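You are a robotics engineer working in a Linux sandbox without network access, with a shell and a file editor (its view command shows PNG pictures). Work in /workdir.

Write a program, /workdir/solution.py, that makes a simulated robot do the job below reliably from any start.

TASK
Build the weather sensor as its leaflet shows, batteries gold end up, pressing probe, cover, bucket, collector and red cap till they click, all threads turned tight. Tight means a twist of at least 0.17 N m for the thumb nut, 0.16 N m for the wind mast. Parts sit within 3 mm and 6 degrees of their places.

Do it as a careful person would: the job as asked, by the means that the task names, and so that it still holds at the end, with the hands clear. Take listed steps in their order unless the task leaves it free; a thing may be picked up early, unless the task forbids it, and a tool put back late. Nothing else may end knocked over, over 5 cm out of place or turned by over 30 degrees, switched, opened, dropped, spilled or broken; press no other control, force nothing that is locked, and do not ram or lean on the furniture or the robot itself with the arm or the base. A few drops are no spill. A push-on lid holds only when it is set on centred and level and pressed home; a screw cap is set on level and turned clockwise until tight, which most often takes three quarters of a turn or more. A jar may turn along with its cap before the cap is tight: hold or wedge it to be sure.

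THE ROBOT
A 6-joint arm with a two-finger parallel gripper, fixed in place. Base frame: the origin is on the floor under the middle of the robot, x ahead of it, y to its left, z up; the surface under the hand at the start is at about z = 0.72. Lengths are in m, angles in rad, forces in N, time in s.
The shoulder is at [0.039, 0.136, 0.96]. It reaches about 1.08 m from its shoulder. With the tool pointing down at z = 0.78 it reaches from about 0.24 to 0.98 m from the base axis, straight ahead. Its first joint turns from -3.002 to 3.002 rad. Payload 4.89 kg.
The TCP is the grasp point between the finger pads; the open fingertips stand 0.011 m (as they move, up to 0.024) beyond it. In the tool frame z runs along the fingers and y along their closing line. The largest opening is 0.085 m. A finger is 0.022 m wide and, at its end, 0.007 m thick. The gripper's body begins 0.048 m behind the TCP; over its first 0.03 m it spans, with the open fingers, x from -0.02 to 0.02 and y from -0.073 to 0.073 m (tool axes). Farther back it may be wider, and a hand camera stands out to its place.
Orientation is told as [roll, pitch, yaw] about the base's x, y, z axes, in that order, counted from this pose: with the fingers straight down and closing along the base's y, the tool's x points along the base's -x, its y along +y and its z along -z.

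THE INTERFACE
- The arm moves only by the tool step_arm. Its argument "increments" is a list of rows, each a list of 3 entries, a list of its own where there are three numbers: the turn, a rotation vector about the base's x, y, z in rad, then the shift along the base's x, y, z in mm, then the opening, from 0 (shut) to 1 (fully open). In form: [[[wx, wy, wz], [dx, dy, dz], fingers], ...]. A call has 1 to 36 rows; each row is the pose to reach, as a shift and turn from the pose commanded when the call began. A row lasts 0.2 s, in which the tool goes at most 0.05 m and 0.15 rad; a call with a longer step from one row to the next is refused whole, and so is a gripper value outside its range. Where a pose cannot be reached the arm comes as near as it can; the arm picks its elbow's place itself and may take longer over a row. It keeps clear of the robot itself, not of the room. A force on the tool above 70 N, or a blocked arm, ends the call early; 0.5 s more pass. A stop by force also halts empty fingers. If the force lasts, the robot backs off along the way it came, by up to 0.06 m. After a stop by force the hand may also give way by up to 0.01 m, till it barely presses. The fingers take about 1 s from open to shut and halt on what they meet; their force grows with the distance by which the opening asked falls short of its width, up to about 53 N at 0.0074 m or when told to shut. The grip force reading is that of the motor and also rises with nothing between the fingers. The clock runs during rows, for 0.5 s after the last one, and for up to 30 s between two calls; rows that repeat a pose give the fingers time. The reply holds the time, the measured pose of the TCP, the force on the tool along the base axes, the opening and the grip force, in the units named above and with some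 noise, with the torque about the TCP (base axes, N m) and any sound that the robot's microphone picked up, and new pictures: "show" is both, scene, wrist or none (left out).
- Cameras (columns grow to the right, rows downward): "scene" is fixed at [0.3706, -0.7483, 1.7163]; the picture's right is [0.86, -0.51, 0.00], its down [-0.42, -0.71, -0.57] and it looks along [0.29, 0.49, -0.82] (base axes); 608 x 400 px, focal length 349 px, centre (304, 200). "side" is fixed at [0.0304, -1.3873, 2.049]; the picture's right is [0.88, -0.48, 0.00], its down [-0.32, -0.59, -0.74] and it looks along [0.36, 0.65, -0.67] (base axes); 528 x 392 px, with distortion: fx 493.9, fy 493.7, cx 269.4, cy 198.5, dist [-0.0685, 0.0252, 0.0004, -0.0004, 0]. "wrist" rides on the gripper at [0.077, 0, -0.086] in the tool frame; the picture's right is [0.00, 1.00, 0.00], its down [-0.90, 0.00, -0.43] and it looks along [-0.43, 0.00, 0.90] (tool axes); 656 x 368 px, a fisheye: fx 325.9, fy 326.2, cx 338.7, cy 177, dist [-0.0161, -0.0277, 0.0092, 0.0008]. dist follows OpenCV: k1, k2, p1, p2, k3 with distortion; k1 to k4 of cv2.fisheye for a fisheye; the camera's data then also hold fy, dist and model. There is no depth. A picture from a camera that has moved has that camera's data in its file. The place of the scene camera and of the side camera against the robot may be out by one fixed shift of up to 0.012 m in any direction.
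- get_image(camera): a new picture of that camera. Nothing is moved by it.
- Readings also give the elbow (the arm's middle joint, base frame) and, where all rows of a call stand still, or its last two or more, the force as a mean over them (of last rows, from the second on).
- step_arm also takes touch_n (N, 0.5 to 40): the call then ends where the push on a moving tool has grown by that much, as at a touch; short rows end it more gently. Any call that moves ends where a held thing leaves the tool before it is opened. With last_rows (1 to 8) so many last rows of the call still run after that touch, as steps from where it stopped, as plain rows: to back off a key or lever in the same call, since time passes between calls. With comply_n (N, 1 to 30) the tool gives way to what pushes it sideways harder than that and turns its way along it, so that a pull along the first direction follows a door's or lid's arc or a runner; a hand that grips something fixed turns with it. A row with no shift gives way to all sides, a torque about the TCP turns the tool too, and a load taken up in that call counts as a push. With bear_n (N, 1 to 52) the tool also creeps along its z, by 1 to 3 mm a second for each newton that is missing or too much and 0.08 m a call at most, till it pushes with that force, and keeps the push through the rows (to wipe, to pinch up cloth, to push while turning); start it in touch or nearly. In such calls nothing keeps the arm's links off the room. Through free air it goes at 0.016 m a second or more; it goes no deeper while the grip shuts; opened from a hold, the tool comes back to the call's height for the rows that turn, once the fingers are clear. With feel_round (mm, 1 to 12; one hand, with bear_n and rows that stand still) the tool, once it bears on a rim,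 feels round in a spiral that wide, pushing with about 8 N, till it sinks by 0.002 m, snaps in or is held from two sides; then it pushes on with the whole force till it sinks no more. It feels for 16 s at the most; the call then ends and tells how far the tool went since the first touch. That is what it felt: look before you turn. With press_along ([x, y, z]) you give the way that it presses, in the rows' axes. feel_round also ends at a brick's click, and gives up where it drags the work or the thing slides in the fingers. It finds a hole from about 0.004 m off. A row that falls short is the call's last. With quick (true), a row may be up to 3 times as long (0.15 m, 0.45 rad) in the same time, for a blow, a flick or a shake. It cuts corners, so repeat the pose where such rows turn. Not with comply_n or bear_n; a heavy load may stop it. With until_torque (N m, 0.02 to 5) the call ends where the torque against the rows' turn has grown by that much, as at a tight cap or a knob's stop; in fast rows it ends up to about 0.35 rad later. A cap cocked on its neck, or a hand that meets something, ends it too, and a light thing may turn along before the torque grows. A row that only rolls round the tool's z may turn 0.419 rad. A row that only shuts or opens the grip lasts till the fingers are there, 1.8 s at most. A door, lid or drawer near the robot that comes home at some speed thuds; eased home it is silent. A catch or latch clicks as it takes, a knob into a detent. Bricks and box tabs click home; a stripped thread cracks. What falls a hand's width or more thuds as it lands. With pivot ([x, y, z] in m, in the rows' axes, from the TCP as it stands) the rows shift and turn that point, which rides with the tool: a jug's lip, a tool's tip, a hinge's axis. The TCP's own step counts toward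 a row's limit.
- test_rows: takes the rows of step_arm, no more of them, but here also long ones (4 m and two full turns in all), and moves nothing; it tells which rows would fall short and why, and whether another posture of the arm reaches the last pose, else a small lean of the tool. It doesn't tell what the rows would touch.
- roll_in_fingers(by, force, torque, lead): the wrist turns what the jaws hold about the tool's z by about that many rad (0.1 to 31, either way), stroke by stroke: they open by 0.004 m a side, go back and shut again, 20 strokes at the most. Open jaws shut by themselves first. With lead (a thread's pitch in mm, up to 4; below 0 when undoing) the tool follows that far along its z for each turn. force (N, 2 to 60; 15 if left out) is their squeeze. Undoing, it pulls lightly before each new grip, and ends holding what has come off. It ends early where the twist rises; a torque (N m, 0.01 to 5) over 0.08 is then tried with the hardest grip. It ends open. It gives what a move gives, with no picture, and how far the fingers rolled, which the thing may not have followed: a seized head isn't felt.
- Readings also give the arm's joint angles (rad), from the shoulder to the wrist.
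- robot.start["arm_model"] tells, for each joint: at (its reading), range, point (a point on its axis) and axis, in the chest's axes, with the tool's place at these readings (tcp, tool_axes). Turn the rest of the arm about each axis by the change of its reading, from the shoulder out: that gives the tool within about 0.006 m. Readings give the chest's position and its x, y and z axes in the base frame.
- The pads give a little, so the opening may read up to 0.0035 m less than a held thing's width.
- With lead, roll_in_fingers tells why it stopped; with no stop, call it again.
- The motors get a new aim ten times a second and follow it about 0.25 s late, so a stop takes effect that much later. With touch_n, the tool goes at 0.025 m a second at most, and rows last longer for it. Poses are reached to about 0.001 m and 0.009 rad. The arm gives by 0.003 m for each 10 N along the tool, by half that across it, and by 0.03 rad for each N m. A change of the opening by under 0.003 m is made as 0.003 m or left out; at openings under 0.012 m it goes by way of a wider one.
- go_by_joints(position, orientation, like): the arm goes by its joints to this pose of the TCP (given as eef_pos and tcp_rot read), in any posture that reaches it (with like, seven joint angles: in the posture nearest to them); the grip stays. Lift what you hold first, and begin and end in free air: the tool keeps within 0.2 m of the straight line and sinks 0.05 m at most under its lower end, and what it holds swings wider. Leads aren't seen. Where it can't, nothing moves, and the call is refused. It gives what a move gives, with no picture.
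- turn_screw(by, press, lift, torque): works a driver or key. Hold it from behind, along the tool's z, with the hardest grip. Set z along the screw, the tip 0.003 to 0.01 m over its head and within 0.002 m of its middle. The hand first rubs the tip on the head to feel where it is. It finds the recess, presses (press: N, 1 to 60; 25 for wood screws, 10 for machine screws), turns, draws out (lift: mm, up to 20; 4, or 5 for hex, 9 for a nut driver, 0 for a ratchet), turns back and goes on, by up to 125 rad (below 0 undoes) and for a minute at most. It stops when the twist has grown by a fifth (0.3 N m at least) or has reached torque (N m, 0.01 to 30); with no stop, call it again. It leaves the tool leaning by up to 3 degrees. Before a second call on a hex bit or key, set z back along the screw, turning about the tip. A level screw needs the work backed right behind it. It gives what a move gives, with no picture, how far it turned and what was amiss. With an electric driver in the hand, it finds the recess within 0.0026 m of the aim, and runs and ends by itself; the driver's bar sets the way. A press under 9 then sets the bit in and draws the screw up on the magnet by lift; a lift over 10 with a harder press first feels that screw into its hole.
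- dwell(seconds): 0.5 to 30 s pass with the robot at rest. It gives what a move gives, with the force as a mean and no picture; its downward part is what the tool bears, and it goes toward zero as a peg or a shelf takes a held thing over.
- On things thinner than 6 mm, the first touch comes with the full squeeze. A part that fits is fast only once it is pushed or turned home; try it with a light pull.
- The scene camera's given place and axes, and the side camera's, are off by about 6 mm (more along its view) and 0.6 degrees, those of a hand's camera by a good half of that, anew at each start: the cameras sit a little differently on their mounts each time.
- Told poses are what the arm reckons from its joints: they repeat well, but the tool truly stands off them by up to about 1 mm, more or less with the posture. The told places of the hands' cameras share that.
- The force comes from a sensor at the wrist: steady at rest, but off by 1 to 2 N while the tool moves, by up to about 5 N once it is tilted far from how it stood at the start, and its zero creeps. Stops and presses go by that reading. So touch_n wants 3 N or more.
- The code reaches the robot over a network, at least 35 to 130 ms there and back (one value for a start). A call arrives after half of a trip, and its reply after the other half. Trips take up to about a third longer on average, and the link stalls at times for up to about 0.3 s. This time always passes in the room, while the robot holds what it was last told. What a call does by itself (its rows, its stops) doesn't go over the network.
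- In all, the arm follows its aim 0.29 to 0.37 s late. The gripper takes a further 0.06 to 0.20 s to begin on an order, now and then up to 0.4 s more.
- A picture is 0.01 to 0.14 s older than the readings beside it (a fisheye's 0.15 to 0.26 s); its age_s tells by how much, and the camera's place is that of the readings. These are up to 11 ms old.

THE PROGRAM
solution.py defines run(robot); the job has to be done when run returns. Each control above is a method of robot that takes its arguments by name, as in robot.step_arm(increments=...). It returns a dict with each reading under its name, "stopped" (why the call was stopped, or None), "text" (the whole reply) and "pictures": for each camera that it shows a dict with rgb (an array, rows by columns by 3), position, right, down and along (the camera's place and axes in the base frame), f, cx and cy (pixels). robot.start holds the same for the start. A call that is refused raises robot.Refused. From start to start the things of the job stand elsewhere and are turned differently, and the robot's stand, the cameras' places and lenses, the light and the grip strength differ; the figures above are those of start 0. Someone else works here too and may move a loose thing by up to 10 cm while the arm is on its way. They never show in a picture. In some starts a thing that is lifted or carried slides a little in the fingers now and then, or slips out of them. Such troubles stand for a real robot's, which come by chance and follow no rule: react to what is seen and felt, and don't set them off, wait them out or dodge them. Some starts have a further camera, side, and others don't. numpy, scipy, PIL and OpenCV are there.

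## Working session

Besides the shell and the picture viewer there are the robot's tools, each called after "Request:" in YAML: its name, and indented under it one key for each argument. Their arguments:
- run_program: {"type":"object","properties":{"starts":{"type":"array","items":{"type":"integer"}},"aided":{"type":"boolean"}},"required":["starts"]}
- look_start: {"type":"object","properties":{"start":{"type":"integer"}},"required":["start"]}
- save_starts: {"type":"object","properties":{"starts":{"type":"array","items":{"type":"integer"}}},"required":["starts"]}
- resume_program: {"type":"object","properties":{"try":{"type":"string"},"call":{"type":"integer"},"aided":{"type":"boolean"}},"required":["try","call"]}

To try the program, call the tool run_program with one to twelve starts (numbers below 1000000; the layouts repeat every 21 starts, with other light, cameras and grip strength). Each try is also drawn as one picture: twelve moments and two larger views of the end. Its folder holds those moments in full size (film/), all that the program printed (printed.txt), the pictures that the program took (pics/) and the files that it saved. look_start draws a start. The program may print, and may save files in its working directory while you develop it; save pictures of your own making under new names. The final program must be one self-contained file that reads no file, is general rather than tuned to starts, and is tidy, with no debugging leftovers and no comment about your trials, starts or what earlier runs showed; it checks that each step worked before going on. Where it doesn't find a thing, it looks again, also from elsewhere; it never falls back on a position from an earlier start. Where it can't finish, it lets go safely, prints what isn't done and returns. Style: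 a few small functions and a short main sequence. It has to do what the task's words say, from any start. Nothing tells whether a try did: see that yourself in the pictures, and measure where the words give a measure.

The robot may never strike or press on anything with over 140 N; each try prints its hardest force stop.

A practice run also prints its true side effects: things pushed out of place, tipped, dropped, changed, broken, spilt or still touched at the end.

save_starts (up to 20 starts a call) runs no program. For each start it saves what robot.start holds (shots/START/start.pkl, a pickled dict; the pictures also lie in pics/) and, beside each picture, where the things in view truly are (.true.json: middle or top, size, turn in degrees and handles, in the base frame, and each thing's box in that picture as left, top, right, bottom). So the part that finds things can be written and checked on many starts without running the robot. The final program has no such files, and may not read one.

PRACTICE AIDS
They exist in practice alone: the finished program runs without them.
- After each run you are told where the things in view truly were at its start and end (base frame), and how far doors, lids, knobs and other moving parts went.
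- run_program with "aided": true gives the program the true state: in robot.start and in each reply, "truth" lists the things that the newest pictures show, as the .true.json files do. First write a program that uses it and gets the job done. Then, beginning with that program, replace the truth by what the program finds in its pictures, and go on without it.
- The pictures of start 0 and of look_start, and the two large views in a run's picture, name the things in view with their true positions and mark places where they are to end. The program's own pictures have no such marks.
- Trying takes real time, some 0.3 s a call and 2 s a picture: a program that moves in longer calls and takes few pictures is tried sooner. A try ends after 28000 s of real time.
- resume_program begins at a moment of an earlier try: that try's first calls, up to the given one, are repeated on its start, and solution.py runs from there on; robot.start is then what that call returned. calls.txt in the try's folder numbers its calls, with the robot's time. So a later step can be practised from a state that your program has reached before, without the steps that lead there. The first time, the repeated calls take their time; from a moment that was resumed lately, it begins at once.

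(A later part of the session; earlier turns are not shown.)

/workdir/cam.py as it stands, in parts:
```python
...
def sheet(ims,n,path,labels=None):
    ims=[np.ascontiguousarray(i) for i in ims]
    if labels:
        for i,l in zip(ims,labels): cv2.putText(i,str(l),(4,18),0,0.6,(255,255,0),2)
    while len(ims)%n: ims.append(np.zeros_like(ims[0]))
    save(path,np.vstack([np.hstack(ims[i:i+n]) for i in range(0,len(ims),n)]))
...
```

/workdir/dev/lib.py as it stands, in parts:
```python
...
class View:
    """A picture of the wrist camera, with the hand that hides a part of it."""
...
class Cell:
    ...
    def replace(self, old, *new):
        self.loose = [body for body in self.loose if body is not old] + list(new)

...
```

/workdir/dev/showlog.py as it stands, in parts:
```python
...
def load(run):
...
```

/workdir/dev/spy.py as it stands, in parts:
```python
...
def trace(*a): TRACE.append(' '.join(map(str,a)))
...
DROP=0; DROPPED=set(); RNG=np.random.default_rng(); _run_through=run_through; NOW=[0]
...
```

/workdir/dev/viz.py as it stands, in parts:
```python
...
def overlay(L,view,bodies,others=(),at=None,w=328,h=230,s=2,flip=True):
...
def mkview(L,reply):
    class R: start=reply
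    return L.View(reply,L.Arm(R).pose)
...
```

View /workdir/v/b.png

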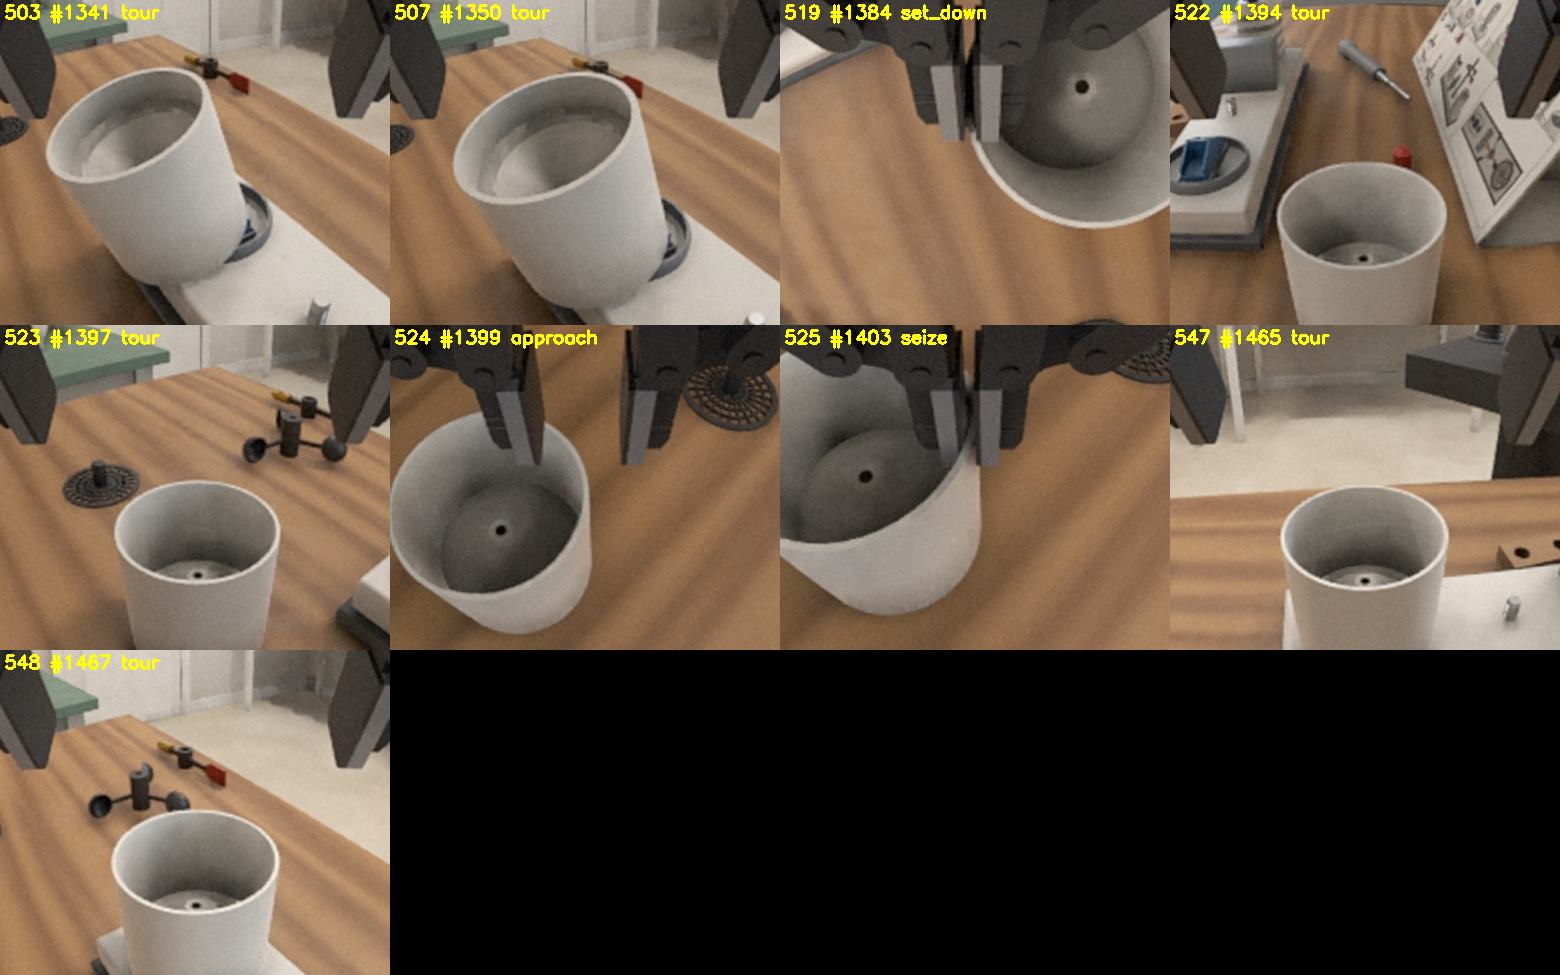

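```bash
cd /workdir && cat > dev/fl.sh <<'E'
#!/bin/bash
# fl.sh RUN kind n : trace from the drop of a kind on
awk "/DROP $2/{p=1} p{print} /FAILED $2/{exit}" /workdir/runs/$1/trace.txt | grep -v -e 'line_up<insert  ' -e 'measure_held' -e verify -e 'release<' -e 'let_go<' -e low_route | grep -v -P "matches (?!$2)" | sed -e 's/the tool went since the first touch/went/; s/stopped in row [0-9]*: //; s/ Tz=[-0-9.]*//' | cut -c1-170 | head -${3:-30}
E
chmod +x dev/fl.sh; echo ==25; dev/fl.sh 021_start25 rotor 24; echo ==39; dev/fl.sh 021_start39 rotor 30; echo == 27; dev/fl.sh 021_start27 guard 16; dev/fl.sh 021_start27 vane 14; echo == 41;  dev/fl.sh 021_start41 vane 18; echo; grep -n 'force on the tool' runs/021_start29/trace.txt | cut -c1-250
```

```text
==25
 DROP rotor 11/22 at [105.0, -120.0, 105.0]
!! rotor: test drop
  matches rotor [('', 0.67, 609, -175, -1), ('', -0.2, 623, -125, 1), ('', -0.25, 560, -191, -1), ('', -0.35, 571, -89, -1), ('', -0.36, 586, -272, -1), ('', -1.16, 645, 
  matches rotor [('', 0.67, 609, -175, -1), ('', -0.2, 623, -125, 1), ('', -0.25, 560, -191, -1), ('', -0.35, 571, -89, -1), ('', -0.36, 586, -272, -1), ('', -1.16, 645, 
  matches rotor [('', 0.59, 956, -661, -1), ('', 0.38, 690, -713, -1), ('', 0.36, 588, -711, -1), ('', 0.3, 602, -173, -1), ('', 0.29, 856, -701, -1), ('', 0.29, 776, -71
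  propped rotor 0 None pic 577
  inspected rotor [959.0, -664.0, 743.0] [-0.0, -0.0, -1.0] pic 577 []
== 18 rotor at call 1575 real 5523s cpu 1129s rss 455
  matches rotor [('', 0.19, 720, -678, -1), ('', 0.16, 755, -718, 1), ('', 0.14, 1082, -235, 1), ('', -0.04, 1062, -314, -1), ('', -0.21, 965, -708, -1), ('', -0.28, 805,
  propped rotor 0 None pic 580
!! rotor: the rotor is not where it was
  matches rotor [('', 0.68, 609, -175, -1), ('', -0.21, 621, -125, 1), ('', -0.25, 560, -191, -1), ('', -0.33, 572, -93, -1), ('', -0.42, 587, -271, -1), ('', -1.18, 645,
  matches rotor [('', 0.68, 609, -175, -1), ('', -0.21, 621, -125, 1), ('', -0.25, 560, -191, -1), ('', -0.33, 572, -93, -1), ('', -0.42, 587, -271, -1), ('', -1.18, 645,
  matches rotor [('', 0.51, 949, -659, -1), ('', 0.36, 592, -715, -1), ('', 0.35, 783, -721, -1), ('', 0.33, 667, -711, -1), ('', 0.28, 602, -173, -1), ('', 0.21, 859, -6
  propped rotor 0 None pic 602
  inspected rotor [955.0, -666.0, 743.0] [0.0, -0.0, -1.0] pic 602 []
== 18 rotor at call 1628 real 5694s cpu 1206s rss 455
  matches rotor [('', 0.43, 695, -652, -1), ('', 0.18, 736, -719, 1), ('', -0.15, 854, -733, -1), ('', -0.2, 958, -720, -1), ('', -0.23, 769, -654, -1), ('', -0.3, 1005, 
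  propped rotor 0 None pic 605
  inspected rotor [691.0, -649.0, 743.0] [0.0, 0.0, -1.0] pic 605 []
 pick rotor r=0.905 up=-1 lean=15 open=41 hold=21.2
  fit approach rotor q=0.00 moved [-0.0, 0.0, 0.0, 0.0, 0.0, 0.0] pic 606
!! rotor: the rotor is not where it was
  matches rotor [('', 0.64, 608, -175, -1), ('', -0.14, 796, -739, -1), ('', -0.24, 623, -128, -1), ('', -0.24, 559, -189, -1), ('', -0.38, 570, -91, -1), ('', -1.19, 644
==39
 DROP rotor 12/21 at [121.0, -102.0, 150.0]
!! rotor: test drop
  matches rotor [('', 1.27, 508, -35, -1)]
  matches rotor [('', 1.17, 508, -35, -1)]
  inspected rotor [508.0, -35.0, 743.0] [0.0, -0.0, -1.0] pic 563 [('p rotor', 23, 180)]
== 18 rotor at call 1510 real 5267s cpu 1023s rss 449
  matches rotor [('', 1.14, 509, -35, -1)]
  inspected rotor [509.0, -35.0, 743.0] [0.0, -0.0, -1.0] pic 567 [('p rotor', 23, 180)]
 pick rotor r=0.450 up=-1 lean=15 open=41 hold=21.2
  fit approach rotor q=0.59 moved [-0.6, 0.3, 0.0, -0.0, 0.0, -0.1] pic 568
  #1522 seize<pick  t=3944 (520.2,-37.9,51.8) F=[0.1, -0.2, -1.4] w=41.6 g=0
  #1523 seize<pick {'touch_n': 5} t=3946 (517.5,-37.2,43.3) F=[1.4, 0.7, -0.2] w=41.6 g=0 TOUCH
!! rotor: the fingers cannot get at the rotor
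  matches rotor [('', 1.23, 510, -42, -1)]
  matches rotor [('', 1.15, 510, -42, -1)]
  inspected rotor [510.0, -42.0, 743.0] [0.0, 0.0, -1.0] pic 590 [('p rotor', 21, 180)]
== 18 rotor at call 1569 real 5390s cpu 1050s rss 449
  matches rotor [('', 1.16, 510, -42, -1)]
  inspected rotor [510.0, -42.0, 743.0] [0.0, 0.0, -1.0] pic 594 [('p rotor', 21, 180)]
 pick rotor r=0.452 up=-1 lean=15 open=41 hold=21.2
  fit approach rotor q=0.60 moved [-0.1, 0.6, 0.0, -0.0, 0.0, -0.1] pic 595
  #1581 seize<pick  t=4082 (519.7,-47.7,52.3) F=[1.3, 0.1, -1.5] w=41.1 g=0
  #1582 seize<pick {'touch_n': 5} t=4083 (517.9,-47.0,44.3) F=[1.6, 0.1, -0.8] w=41.6 g=0 TOUCH
!! rotor: the fingers cannot get at the rotor
  matches rotor [('', 1.24, 517, -40, -1)]
  matches rotor [('', 1.2, 517, -40, -1)]
  inspected rotor [517.0, -40.0, 743.0] [0.0, -0.0, -1.0] pic 617 [('p rotor', 24, 180)]
== 18 rotor at call 1628 real 5518s cpu 1076s rss 449
  matches rotor [('', 1.16, 517, -40, -1)]
  inspected rotor [517.0, -40.0, 743.0] [0.0, -0.0, -1.0] pic 621 [('p rotor', 24, 180)]
== 27
 DROP guard 15/17 at [185.0, 5.0, 154.0]
!! guard: test drop
  matches guard [('', 0.25, 379, -677, 1), ('', -0.42, 164, -469, 1), ('', -0.46, 334, -665, 1), ('', -0.56, 690, -376, 1), ('', -0.56, 435, -688, 1), ('', -0.75, 220, -5
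  matches guard [('', 0.25, 379, -677, 1), ('', -0.42, 164, -469, 1), ('', -0.46, 334, -665, 1), ('', -0.56, 690, -376, 1), ('', -0.56, 435, -688, 1), ('', -0.75, 220, -5
  on_seat guard -0.04 [-0.4, 0.6, 17.7, 0.3, -0.1, 0.0] pic 478
  matches guard [('', 0.25, 379, -677, 1), ('', -0.46, 334, -665, 1), ('', -0.56, 690, -376, 1), ('', -0.56, 435, -688, 1), ('', -0.75, 220, -576, 1)]
 seek guard
  matches guard [('', -0.12, 331, -314, 1), ('', -0.15, 400, -715, 1), ('', -0.32, 153, -455, 1), ('', -0.51, 241, -490, 1), ('', -0.53, 183, -513, 1), ('', -0.64, 261, -
  propped guard 0 None pic 482
  matches guard [('', 0.13, 276, -329, 1), ('', -0.06, 376, -670, 1), ('', -0.26, 147, -472, 1), ('', -0.27, 244, -489, 1), ('', -0.54, 185, -522, 1), ('', -0.92, 811, -7
  propped guard 0 None pic 486
  matches guard [('', 0.03, 374, -665, 1), ('', -0.13, 772, -794, 1), ('', -0.29, 199, -492, 1), ('', -0.3, 252, -492, 1), ('', -0.4, 152, -458, 1), ('', -0.78, 835, -757
  propped guard 0 None pic 490
  matches guard [('', 0.79, 85, -718, 1), ('', 0.33, 607, -1, 1), ('', 0.17, 502, -92, 1), ('', 0.0, 904, -653, 1), ('', 0.0, 973, -569, 1), ('', -0.2, 445, -251, 1)]
  inspected guard [88.0, -728.0, 728.0] [0.0, 0.0, 1.0] pic 494 []
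  matches guard [('', 0.72, 487, -613, 1), ('', 0.7, 444, -650, 1), ('', 0.49, 399, -678, 1), ('', 0.31, 537, -590, 1), ('', -0.09, 247, -479, 1), ('', -0.19, 333, -531, 
 DROP vane 23/25 at [57.0, -41.0, 270.0]
!! vane: test drop
  matches vane [('', 0.87, 509, -302, 1), ('', -0.47, 499, -259, 1)]
  matches vane [('', 0.87, 509, -302, 1), ('', -0.47, 499, -259, 1)]
  matches vane [('', 0.99, 510, -302, 1)]
  propped vane 1.0 (511.6,-300.3,0.2) [-134.4, -0.5, 0.4] pic 661
  inspected vane [510.0, -302.0, 735.0] [0.0, 0.0, 1.0] pic 661 [('nd vane', 1, 180)]
== 17 vane at call 1749 real 5497s cpu 1065s rss 452
 clearing None
!! vane: the vane cannot be taken
  matches vane [('', 0.81, 509, -302, 1), ('', -0.51, 497, -265, 1)]
  matches vane [('', 0.81, 509, -302, 1), ('', -0.51, 497, -265, 1)]
== 17 vane at call 1783 real 5562s cpu 1088s rss 452
 clearing None
== 41
 DROP vane 32/34 at [83.0, 16.0, 272.0]
  #1443 travel<insert  t=3702 (670.3,120.1,292.8) F=[-1.1, 1.1, 0.1] w=29.9 g=0 heard: thud
!! vane: test drop
  matches vane [('', 0.78, 769, 170, 1), ('', -0.33, 786, 173, 1), ('', -1.19, 747, 158, 1), ('', -1.51, 739, 135, 1), ('', -1.56, 733, 110, 1), ('', -1.59, 752, 80, 1)]
  matches vane [('', 0.72, 770, 170, 1), ('', -0.28, 784, 174, 1), ('', -1.19, 747, 158, 1), ('', -1.51, 739, 135, 1), ('', -1.56, 733, 110, 1), ('', -1.59, 752, 80, 1)]
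  inspected cap [744.0, 262.0, 729.0] [0.0, 0.0, 1.0] pic 542 []
  matches vane [('', 0.44, 774, 171, 1), ('', -0.59, 792, 195, 1), ('', -1.4, 757, 152, 1)]
  propped vane 0 None pic 546
  inspected vane [774.0, 171.0, 735.0] [0.0, 0.0, 1.0] pic 546 [('nd vane', 3, 90)]
== 17 vane at call 1499 real 4817s cpu 983s rss 454
 pick vane r=0.734 up=1 lean=15 open=42 hold=21.8
  fit approach vane q=0.10 moved [1.0, 0.6, 0.0, 0.0, 0.0, -1.5] pic 547
!! vane: the vane is not where it was
  matches vane [('', 0.77, 770, 170, 1), ('', -0.33, 787, 173, 1), ('', -1.14, 747, 165, 1), ('', -1.42, 731, 145, 1), ('', -1.61, 733, 98, 1), ('', -1.65, 755, 72, 1)]
  matches vane [('', -0.26, 770, 169, 1), ('', -0.33, 787, 173, 1), ('', -1.14, 747, 165, 1), ('', -1.42, 731, 145, 1), ('', -1.61, 733, 98, 1), ('', -1.65, 755, 72, 1)]
  inspected cap [744.0, 262.0, 729.0] [0.0, 0.0, 1.0] pic 569 []
  on_seat vane -0.21 [0.1, -2.1, 81.1, -0.9, -0.5, -31.1] pic 573
  matches vane [('', 0.78, 771, 170, 1), ('', -1.14, 747, 165, 1), ('', -1.42, 731, 145, 1), ('', -1.59, 729, 122, 1), ('', -1.61, 733, 98, 1), ('', -1.65, 755, 72, 1)]

1733:  #1947 travel<set_down  t=5035 (420.4,524.8,112.9) F=[2.4, 1.1, 0.4] Tz=0.03 w=21.9 g=51 stopped in row 12: the force on the tool passed its limit at 79 N (the readings are from after the stop)
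```

```bash
cd /workdir && cat > dev/z3.py <<'E'
"""zoom on places in pictures of several runs: RUN:idx:x,y,z ..."""
import sys; sys.path[:0]=['/workdir','/workdir/dev']
from showlog import *
ims=[];lab=[];logs={}
for a in sys.argv[1:]:
    run,idx,at=a.split(':'); at=np.array(list(map(float,at.split(','))))
    if run not in logs: logs={run:load(run)}
    for i in map(int,idx.split(',')):
        e=logs[run][i]; View.mount=e['mount']; v=viz.mkview(L,e['reply'])
        ims.append(viz.overlay(L,v,[],at=at,w=180,h=150,s=2)); lab.append(f'{run[-2:]} {i}')
K.sheet(ims[:16],4,'/workdir/v/a.png',lab[:16])
E
python dev/z3.py 021_start25:574,575,576:0.603,-0.186,0.75 021_start39:562,563,568:0.508,-0.035,0.74 021_start27:487,488,489:0.378,-0.661,0.734 021_start27:659,660,661:0.507,-0.305,0.733 021_start41:544,545,546,547:0.771,0.174,0.73; sed -n 1715,1736p runs/021_start29/trace.txt | cut -c1-220
```

```text
  verify mast 1.3 [395. 530. 732.] [-0.98  0.18 -0.03] pic 712
  verify mast 1.29 [395. 530. 732.] [-0.98  0.18 -0.03] pic 712
  verify mast 0.59 [448. 520. 732.] [ 0.98 -0.18 -0.03] pic 712
  verify mast 0.58 [444. 521. 732.] [ 0.98 -0.18 -0.03] pic 712
  inspected mast [395.0, 530.0, 732.0] [-0.98, 0.18, -0.03] pic 712 []
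 pick mast r=0.627 up=-0 lean=40 open=42 hold=22
  fit approach mast q=0.85 moved [-0.3, -0.5, 0.0, 0.0, -0.0, -0.0] pic 713
  #1938 seize<pick  t=5017 (402.9,528.0,46.0) F=[2.7, -1.1, -2.1] Tz=0.09 w=42.1 g=0
  #1939 seize<pick {'touch_n': 5} t=5019 (419.1,525.3,26.3) F=[2.7, -0.7, -2.4] Tz=0.07 w=42.1 g=0
  #1940 seize<pick  t=5021 (419.0,525.3,26.4) F=[1.9, -1.4, -0.6] Tz=0.11 w=21.9 g=52
  fit seize mast q=0.34 moved [0.0, -0.7, -0.0, 0.2, -0.0, 0.2] pic 714
  #1942 pick<relocate  t=5023 (405.3,527.9,43.0) F=[3.1, -1.0, -3.3] Tz=0.06 w=21.9 g=52
  set_down mast (400.0,520.0,-0.3) [129.7, -0.0, -0.0]
  low_route (14, [54, 72, 85, 95, 100, 101, 99])
 DROP mast 14/14 at [-285.0, 97.0, 123.0]
!! mast: test drop
  set_down mast (498.2,510.2,15.3) [-5.0, 88.2, -174.5]
  low_route (14, [115, 101, 100, 96, 87, 73, 55])
  #1947 travel<set_down  t=5035 (420.4,524.8,112.9) F=[2.4, 1.1, 0.4] Tz=0.03 w=21.9 g=51 stopped in row 12: the force on the tool passed its limit at 79 N (the readings are from after the stop)
  #1948 let_go<complete {'touch_n': 4} t=5036 (421.2,524.6,113.0) F=[3.5, 0.7, -2.5] Tz=0.01 w=21.9 g=52 stopped in row 2: TOUCH
  #1949 let_go<complete  t=5037 (421.3,524.6,112.9) F=[3.1, 0.2, -3.3] Tz=0.02 w=30.5 g=0
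  #1950 let_go<complete  t=5039 (415.6,524.1,162.5) F=[3.4, 0.7, -3.3] Tz=0.0 w=30.5 g=0
```

View /workdir/v/a.png

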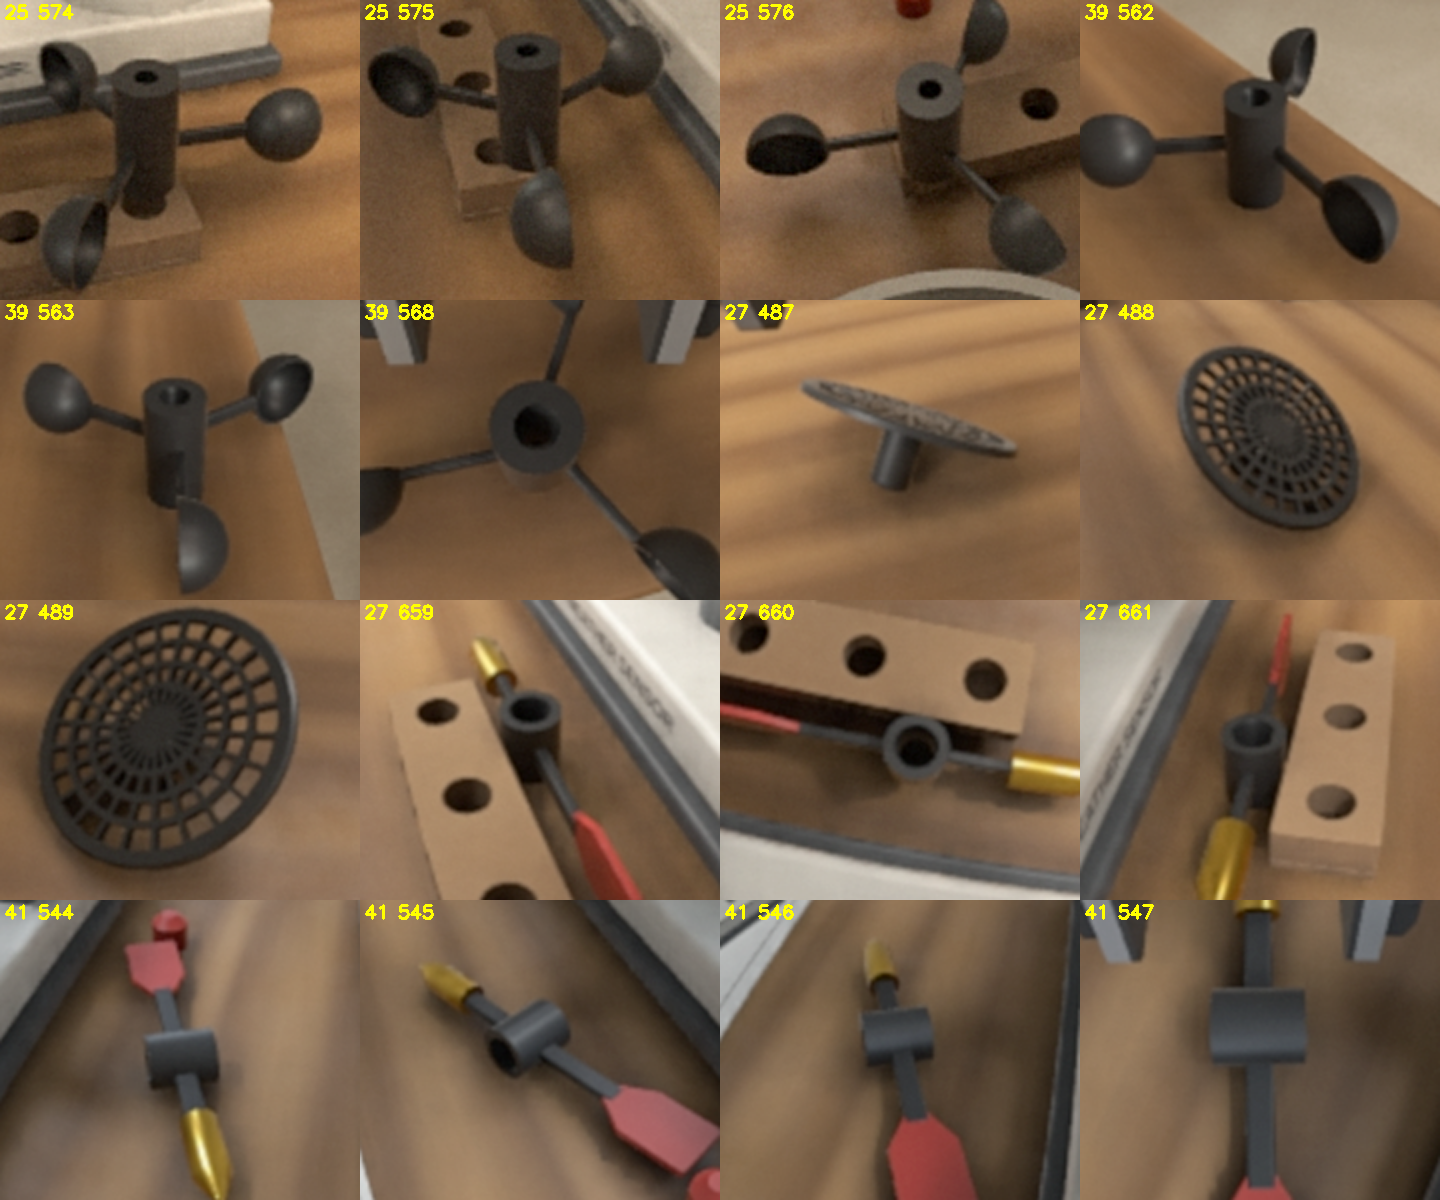

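```bash
cd /workdir && echo ==35; dev/fl.sh 021_start35 mast 22; echo ==32; grep -n -e 'DROP plate' -e 'FAILED plate' runs/021_start32/trace.txt; awk '/DROP plate/{n++} n>=5{print} /FAILED plate/{exit}' runs/021_start32/trace.txt | grep -v -e verify -e 'release<' -e 'let_go<' -e low_route | grep -v -P "matches (?!plate)" | cut -c1-170 | head -24; cat runs/021_start35/printed.txt | tail -5; ls runs/021_start35
```

```text
==35
 DROP mast 16/18 at [34.0, 42.0, 167.0]
!! mast: test drop
  matches mast [('', 0.04, -62, 552, 0), ('', 0.03, 102, 287, 1), ('', 0.03, 144, 235, 0), ('', -0.08, 648, 678, 1), ('', -0.15, 577, 748, 1), ('', -0.19, 112, 318, 0)]
  matches mast [('', 0.04, -62, 552, 0), ('', 0.03, 102, 287, 1), ('', 0.03, 144, 235, 0), ('', -0.08, 648, 678, 1), ('', -0.15, 577, 748, 1), ('', -0.19, 112, 318, 0)]
  on_seat mast -0.16 [2.9, 1.8, -0.1, 1.7, -0.6, -0.0] pic 607
  matches mast [('', 0.1, 152, 231, 0), ('', 0.07, 102, 285, 1), ('', 0.04, -62, 552, 0), ('', -0.08, 648, 678, 1), ('', -0.15, 113, 318, 0), ('', -0.15, 577, 748, 1)]
 seek mast
  matches mast [('', 0.79, 398, 694, 0), ('', 0.25, 211, 566, 0), ('', 0.19, 13, 451, 1), ('', 0.0, 661, 610, 1), ('', 0.0, 721, 553, 1), ('', -0.36, 1015, 346, 0)]
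  propped mast 0 None pic 611
  inspected mast [403.0, 693.0, 733.0] [0.37, -0.93, -0.03] pic 611 []
  matches mast [('', 0.09, 94, 610, 1), ('', -0.04, 390, 352, 1), ('', -0.05, 205, 736, 1), ('', -0.09, 534, 538, 1), ('', -0.28, 550, 573, 1), ('', -0.36, 379, 399, 1)]
  propped mast 0 None pic 615
  #1649 travel<tour  t=4212 (223.4,153.9,293.1) F=[2.2, -0.5, 0.1] w=85.1 g=0 out of reach, approached as far as the arm can: row 25 (row 25: the arm would meet the robot
  matches mast [('', 0.03, 648, 264, 0), ('', 0.0, 613, 216, 0), ('', -0.1, 220, 763, 1), ('', -0.24, 538, 285, 1), ('', -0.53, 566, 339, 1), ('', -0.6, -54, 596, 1)]
  propped mast 0 None pic 619
  matches mast [('', 1.16, 689, 151, 1), ('', 0.28, -78, 519, 1), ('', -0.44, 323, 325, 1), ('', -0.45, 412, 490, 1)]
  inspected mast [688.0, 152.0, 825.0] [0.0, 0.0, 1.0] pic 623 []
  matches mast [('', 0.56, 381, 497, 0), ('', 0.51, 502, -86, 0), ('', 0.25, 71, 414, 1), ('', 0.17, 943, -359, 1), ('', 0.0, 661, 694, 1), ('', -0.19, 598, -11, 1)]
  propped mast 0 None pic 627
  inspected mast [383.0, 492.0, 733.0] [0.53, -0.85, -0.03] pic 627 []
 sought (327.8,581.2,16.1) [120.0, 88.2, 178.1]
== 16 mast at call 1677 real 5396s cpu 1169s rss 450
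==32
191: DROP plate 28/28 at [-135.0, 0.0, 170.0]
224: DROP plate 32/32 at [-135.0, 0.0, 170.0]
256: DROP plate 17/27 at [-47.0, 114.0, 48.0]
393: DROP plate 17/31 at [50.0, 161.0, 40.0]
495: DROP plate 7/16 at [-106.0, 116.0, 31.0]
646: FAILED plate
 DROP plate 7/16 at [-106.0, 116.0, 31.0]
!! plate: test drop
  matches plate [('r', 1.48, 961, -113, 1), ('r', 0.9, 569, -319, -1), ('r', 0.63, 473, -400, -1), ('p', 0.27, 994, -629, -1), ('p', 0.07, 1128, -434, -1), ('p', 0.0, 102
  matches plate [('r', 0.9, 569, -319, -1), ('p', 0.27, 994, -629, -1), ('p', 0.11, 954, -663, 1), ('p', 0.07, 1128, -434, -1), ('p', 0.0, 1027, -557, -1), ('p', 0.0, 106
  propped roof 0 None pic 305
  inspected roof [662.0, -727.0, 727.0] [-0.0, 0.0, 1.0] pic 305 []
  on_seat plate -0.06 [-0.2, 0.1, -1.7, 0.3, -0.4, -0.8] pic 309
  matches plate [('', 0.81, 569, -319, -1), ('', 0.27, 994, -629, -1), ('', 0.11, 954, -663, 1), ('', 0.07, 1128, -434, -1), ('', 0.0, 1027, -557, -1), ('', 0.0, 1066, -5
 seek plate
  matches plate [('', 0.99, 910, -294, 1), ('', 0.59, 568, -319, -1)]
  propped plate 0 None pic 313
  inspected plate [910.0, -294.0, 727.0] [0.0, 0.0, 1.0] pic 313 []
  matches plate [('', 1.19, 534, -333, -1)]
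  inspected plate [530.0, -333.0, 731.0] [0.0, 0.0, 1.0] pic 317 []
 sought (529.6,-332.8,2.9) [155.0, 0.0, 0.0]
== 5 plate at call 788 real 2751s cpu 710s rss 426
 pick plate r=0.576 up=1 lean=0 open=64 hold=56.2
  fit approach plate q=0.04 moved [-1.5, -1.1, 0.0, 0.0, 0.0, -0.2] pic 318
!! plate: the plate is not where it was
  matches plate [('r', 1.48, 961, -113, 1), ('r', 0.99, 569, -318, -1)]
  inspected roof [659.0, -736.0, 727.0] [-0.0, 0.0, 1.0] pic 338 []
  on_seat plate -0.02 [0.8, -0.1, -2.6, 0.8, -1.9, 0.9] pic 342
  matches plate [('', 0.87, 570, -319, -1), ('', 0.21, 946, -687, 1), ('', 0.09, 1137, -427, -1), ('', 0.06, 1219, -398, -1), ('', 0.0, 976, -632, -1), ('', 0.0, 1069, -5
 seek plate
built 20/20; collector; mast
calls.txt
film
film.png
log.pkl
pics
printed.txt
solution.py
trace.txt
views.pkl
```

```bash
cd /workdir && python dev/showlog.py 021_start35 609 610 621 622 full raw && cp v/a.png v/b.png;  python dev/z3.py 021_start32:310,311,312,313,302,303,304,305:0.569,-0.319,0.73
```

```text
(no output)
```

View /workdir/v/b.png

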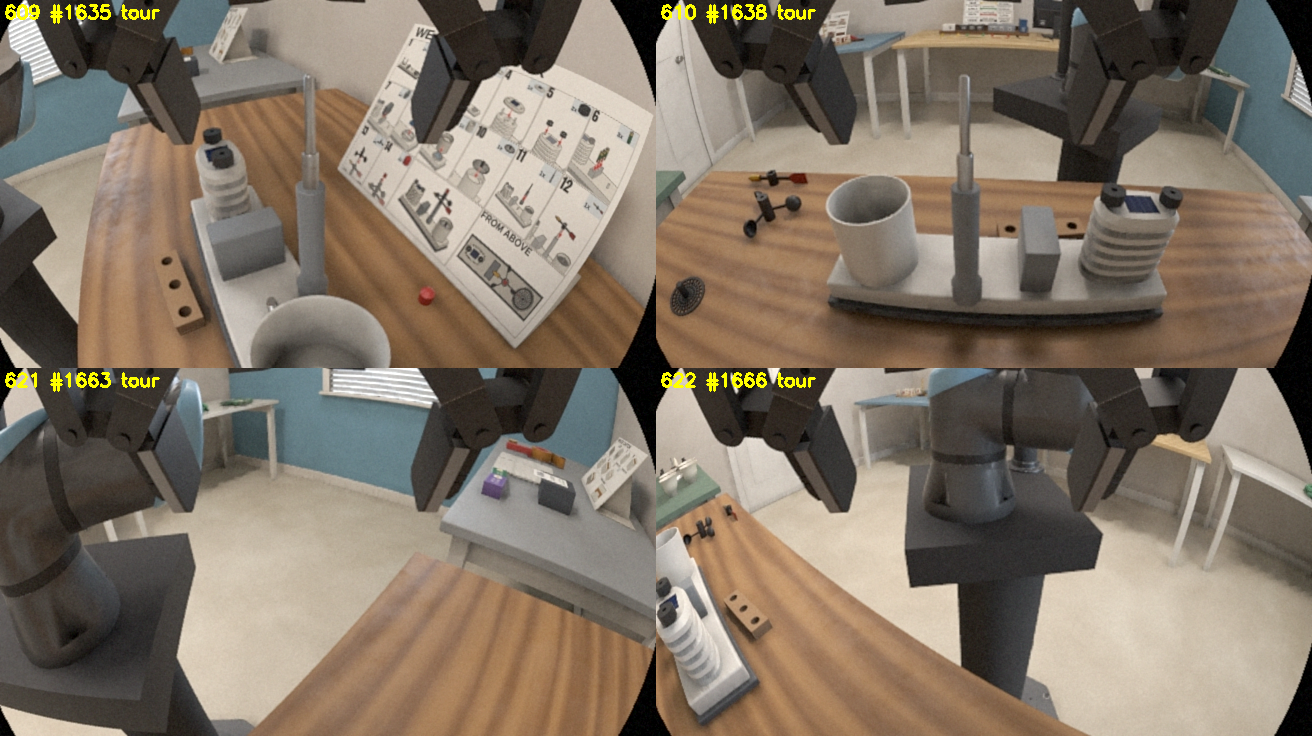

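View /workdir/v/a.png

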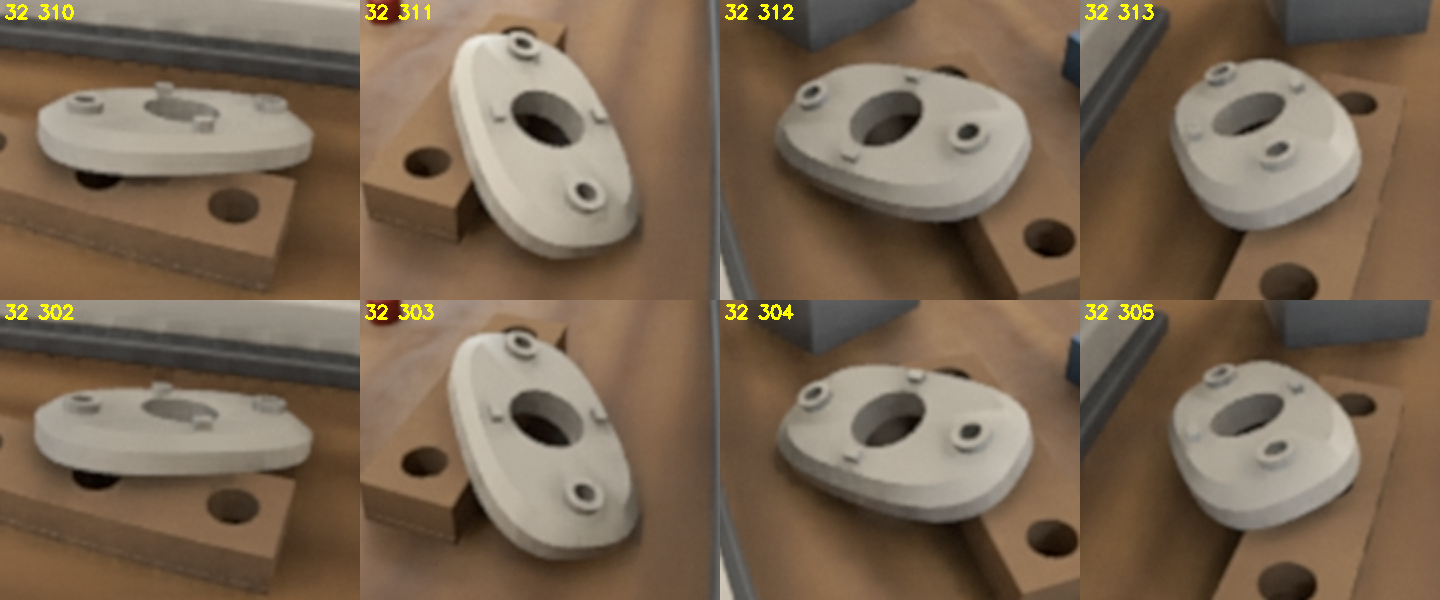

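```bash
cd /workdir && grep -H 'inspected collector' runs/0[12]*/trace.txt | cut -c6-110 | head -50; python - <<'E'
import re
s=open('dev/z3.py').read().replace('w=180,h=150,s=2','w=240,h=200,s=1.5')
open('dev/z4.py','w').write(s)
E
python dev/z4.py 021_start29:495,496,497,498:0.863,0.094,0.763 021_start39:411,412,413,414:0.815,0.087,0.763 021_start35:513,514,515,516:0.735,0.135,0.763
```

```text
021_start27/trace.txt:  inspected collector [455.0, -630.0, 793.0] [0.0, 0.0, 1.0] pic 450 []
021_start29/trace.txt:  inspected collector [863.0, 95.0, 763.0] [0.85, -0.53, 0.0] pic 494 []
021_start29/trace.txt:  inspected collector [863.0, 94.0, 763.0] [0.85, -0.53, 0.0] pic 498 []
021_start29/trace.txt:  inspected collector [863.0, 94.0, 763.0] [0.85, -0.53, 0.0] pic 576 []
021_start29/trace.txt:  inspected collector [863.0, 94.0, 763.0] [0.85, -0.53, 0.0] pic 652 []
021_start35/trace.txt:  inspected collector [650.0, 104.0, 779.0] [-0.22, -0.23, -0.95] pic 503 []
021_start35/trace.txt:  inspected collector [650.0, 105.0, 779.0] [-0.22, -0.23, -0.95] pic 507 []
021_start35/trace.txt:  inspected collector [650.0, 104.0, 779.0] [-0.22, -0.23, -0.95] pic 511 []
021_start35/trace.txt:  inspected collector [705.0, 122.0, 762.0] [-0.95, -0.31, 0.0] pic 516 []
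021_start35/trace.txt:  inspected collector [800.0, 96.0, 794.0] [0.0, 0.0, 1.0] pic 523 []
021_start39/trace.txt:  inspected collector [815.0, 87.0, 763.0] [-0.06, -1.0, 0.0] pic 410 []
021_start39/trace.txt:  inspected collector [815.0, 87.0, 763.0] [-0.06, -1.0, 0.0] pic 414 []
021_start39/trace.txt:  inspected collector [860.0, -39.0, 794.0] [0.0, 0.0, 1.0] pic 421 []
021_start40/trace.txt:  inspected collector [759.0, 75.0, 793.0] [0.0, 0.0, 1.0] pic 498 []
021_start41/trace.txt:  inspected collector [686.0, -92.0, 793.0] [0.0, 0.0, 1.0] pic 445 []
```

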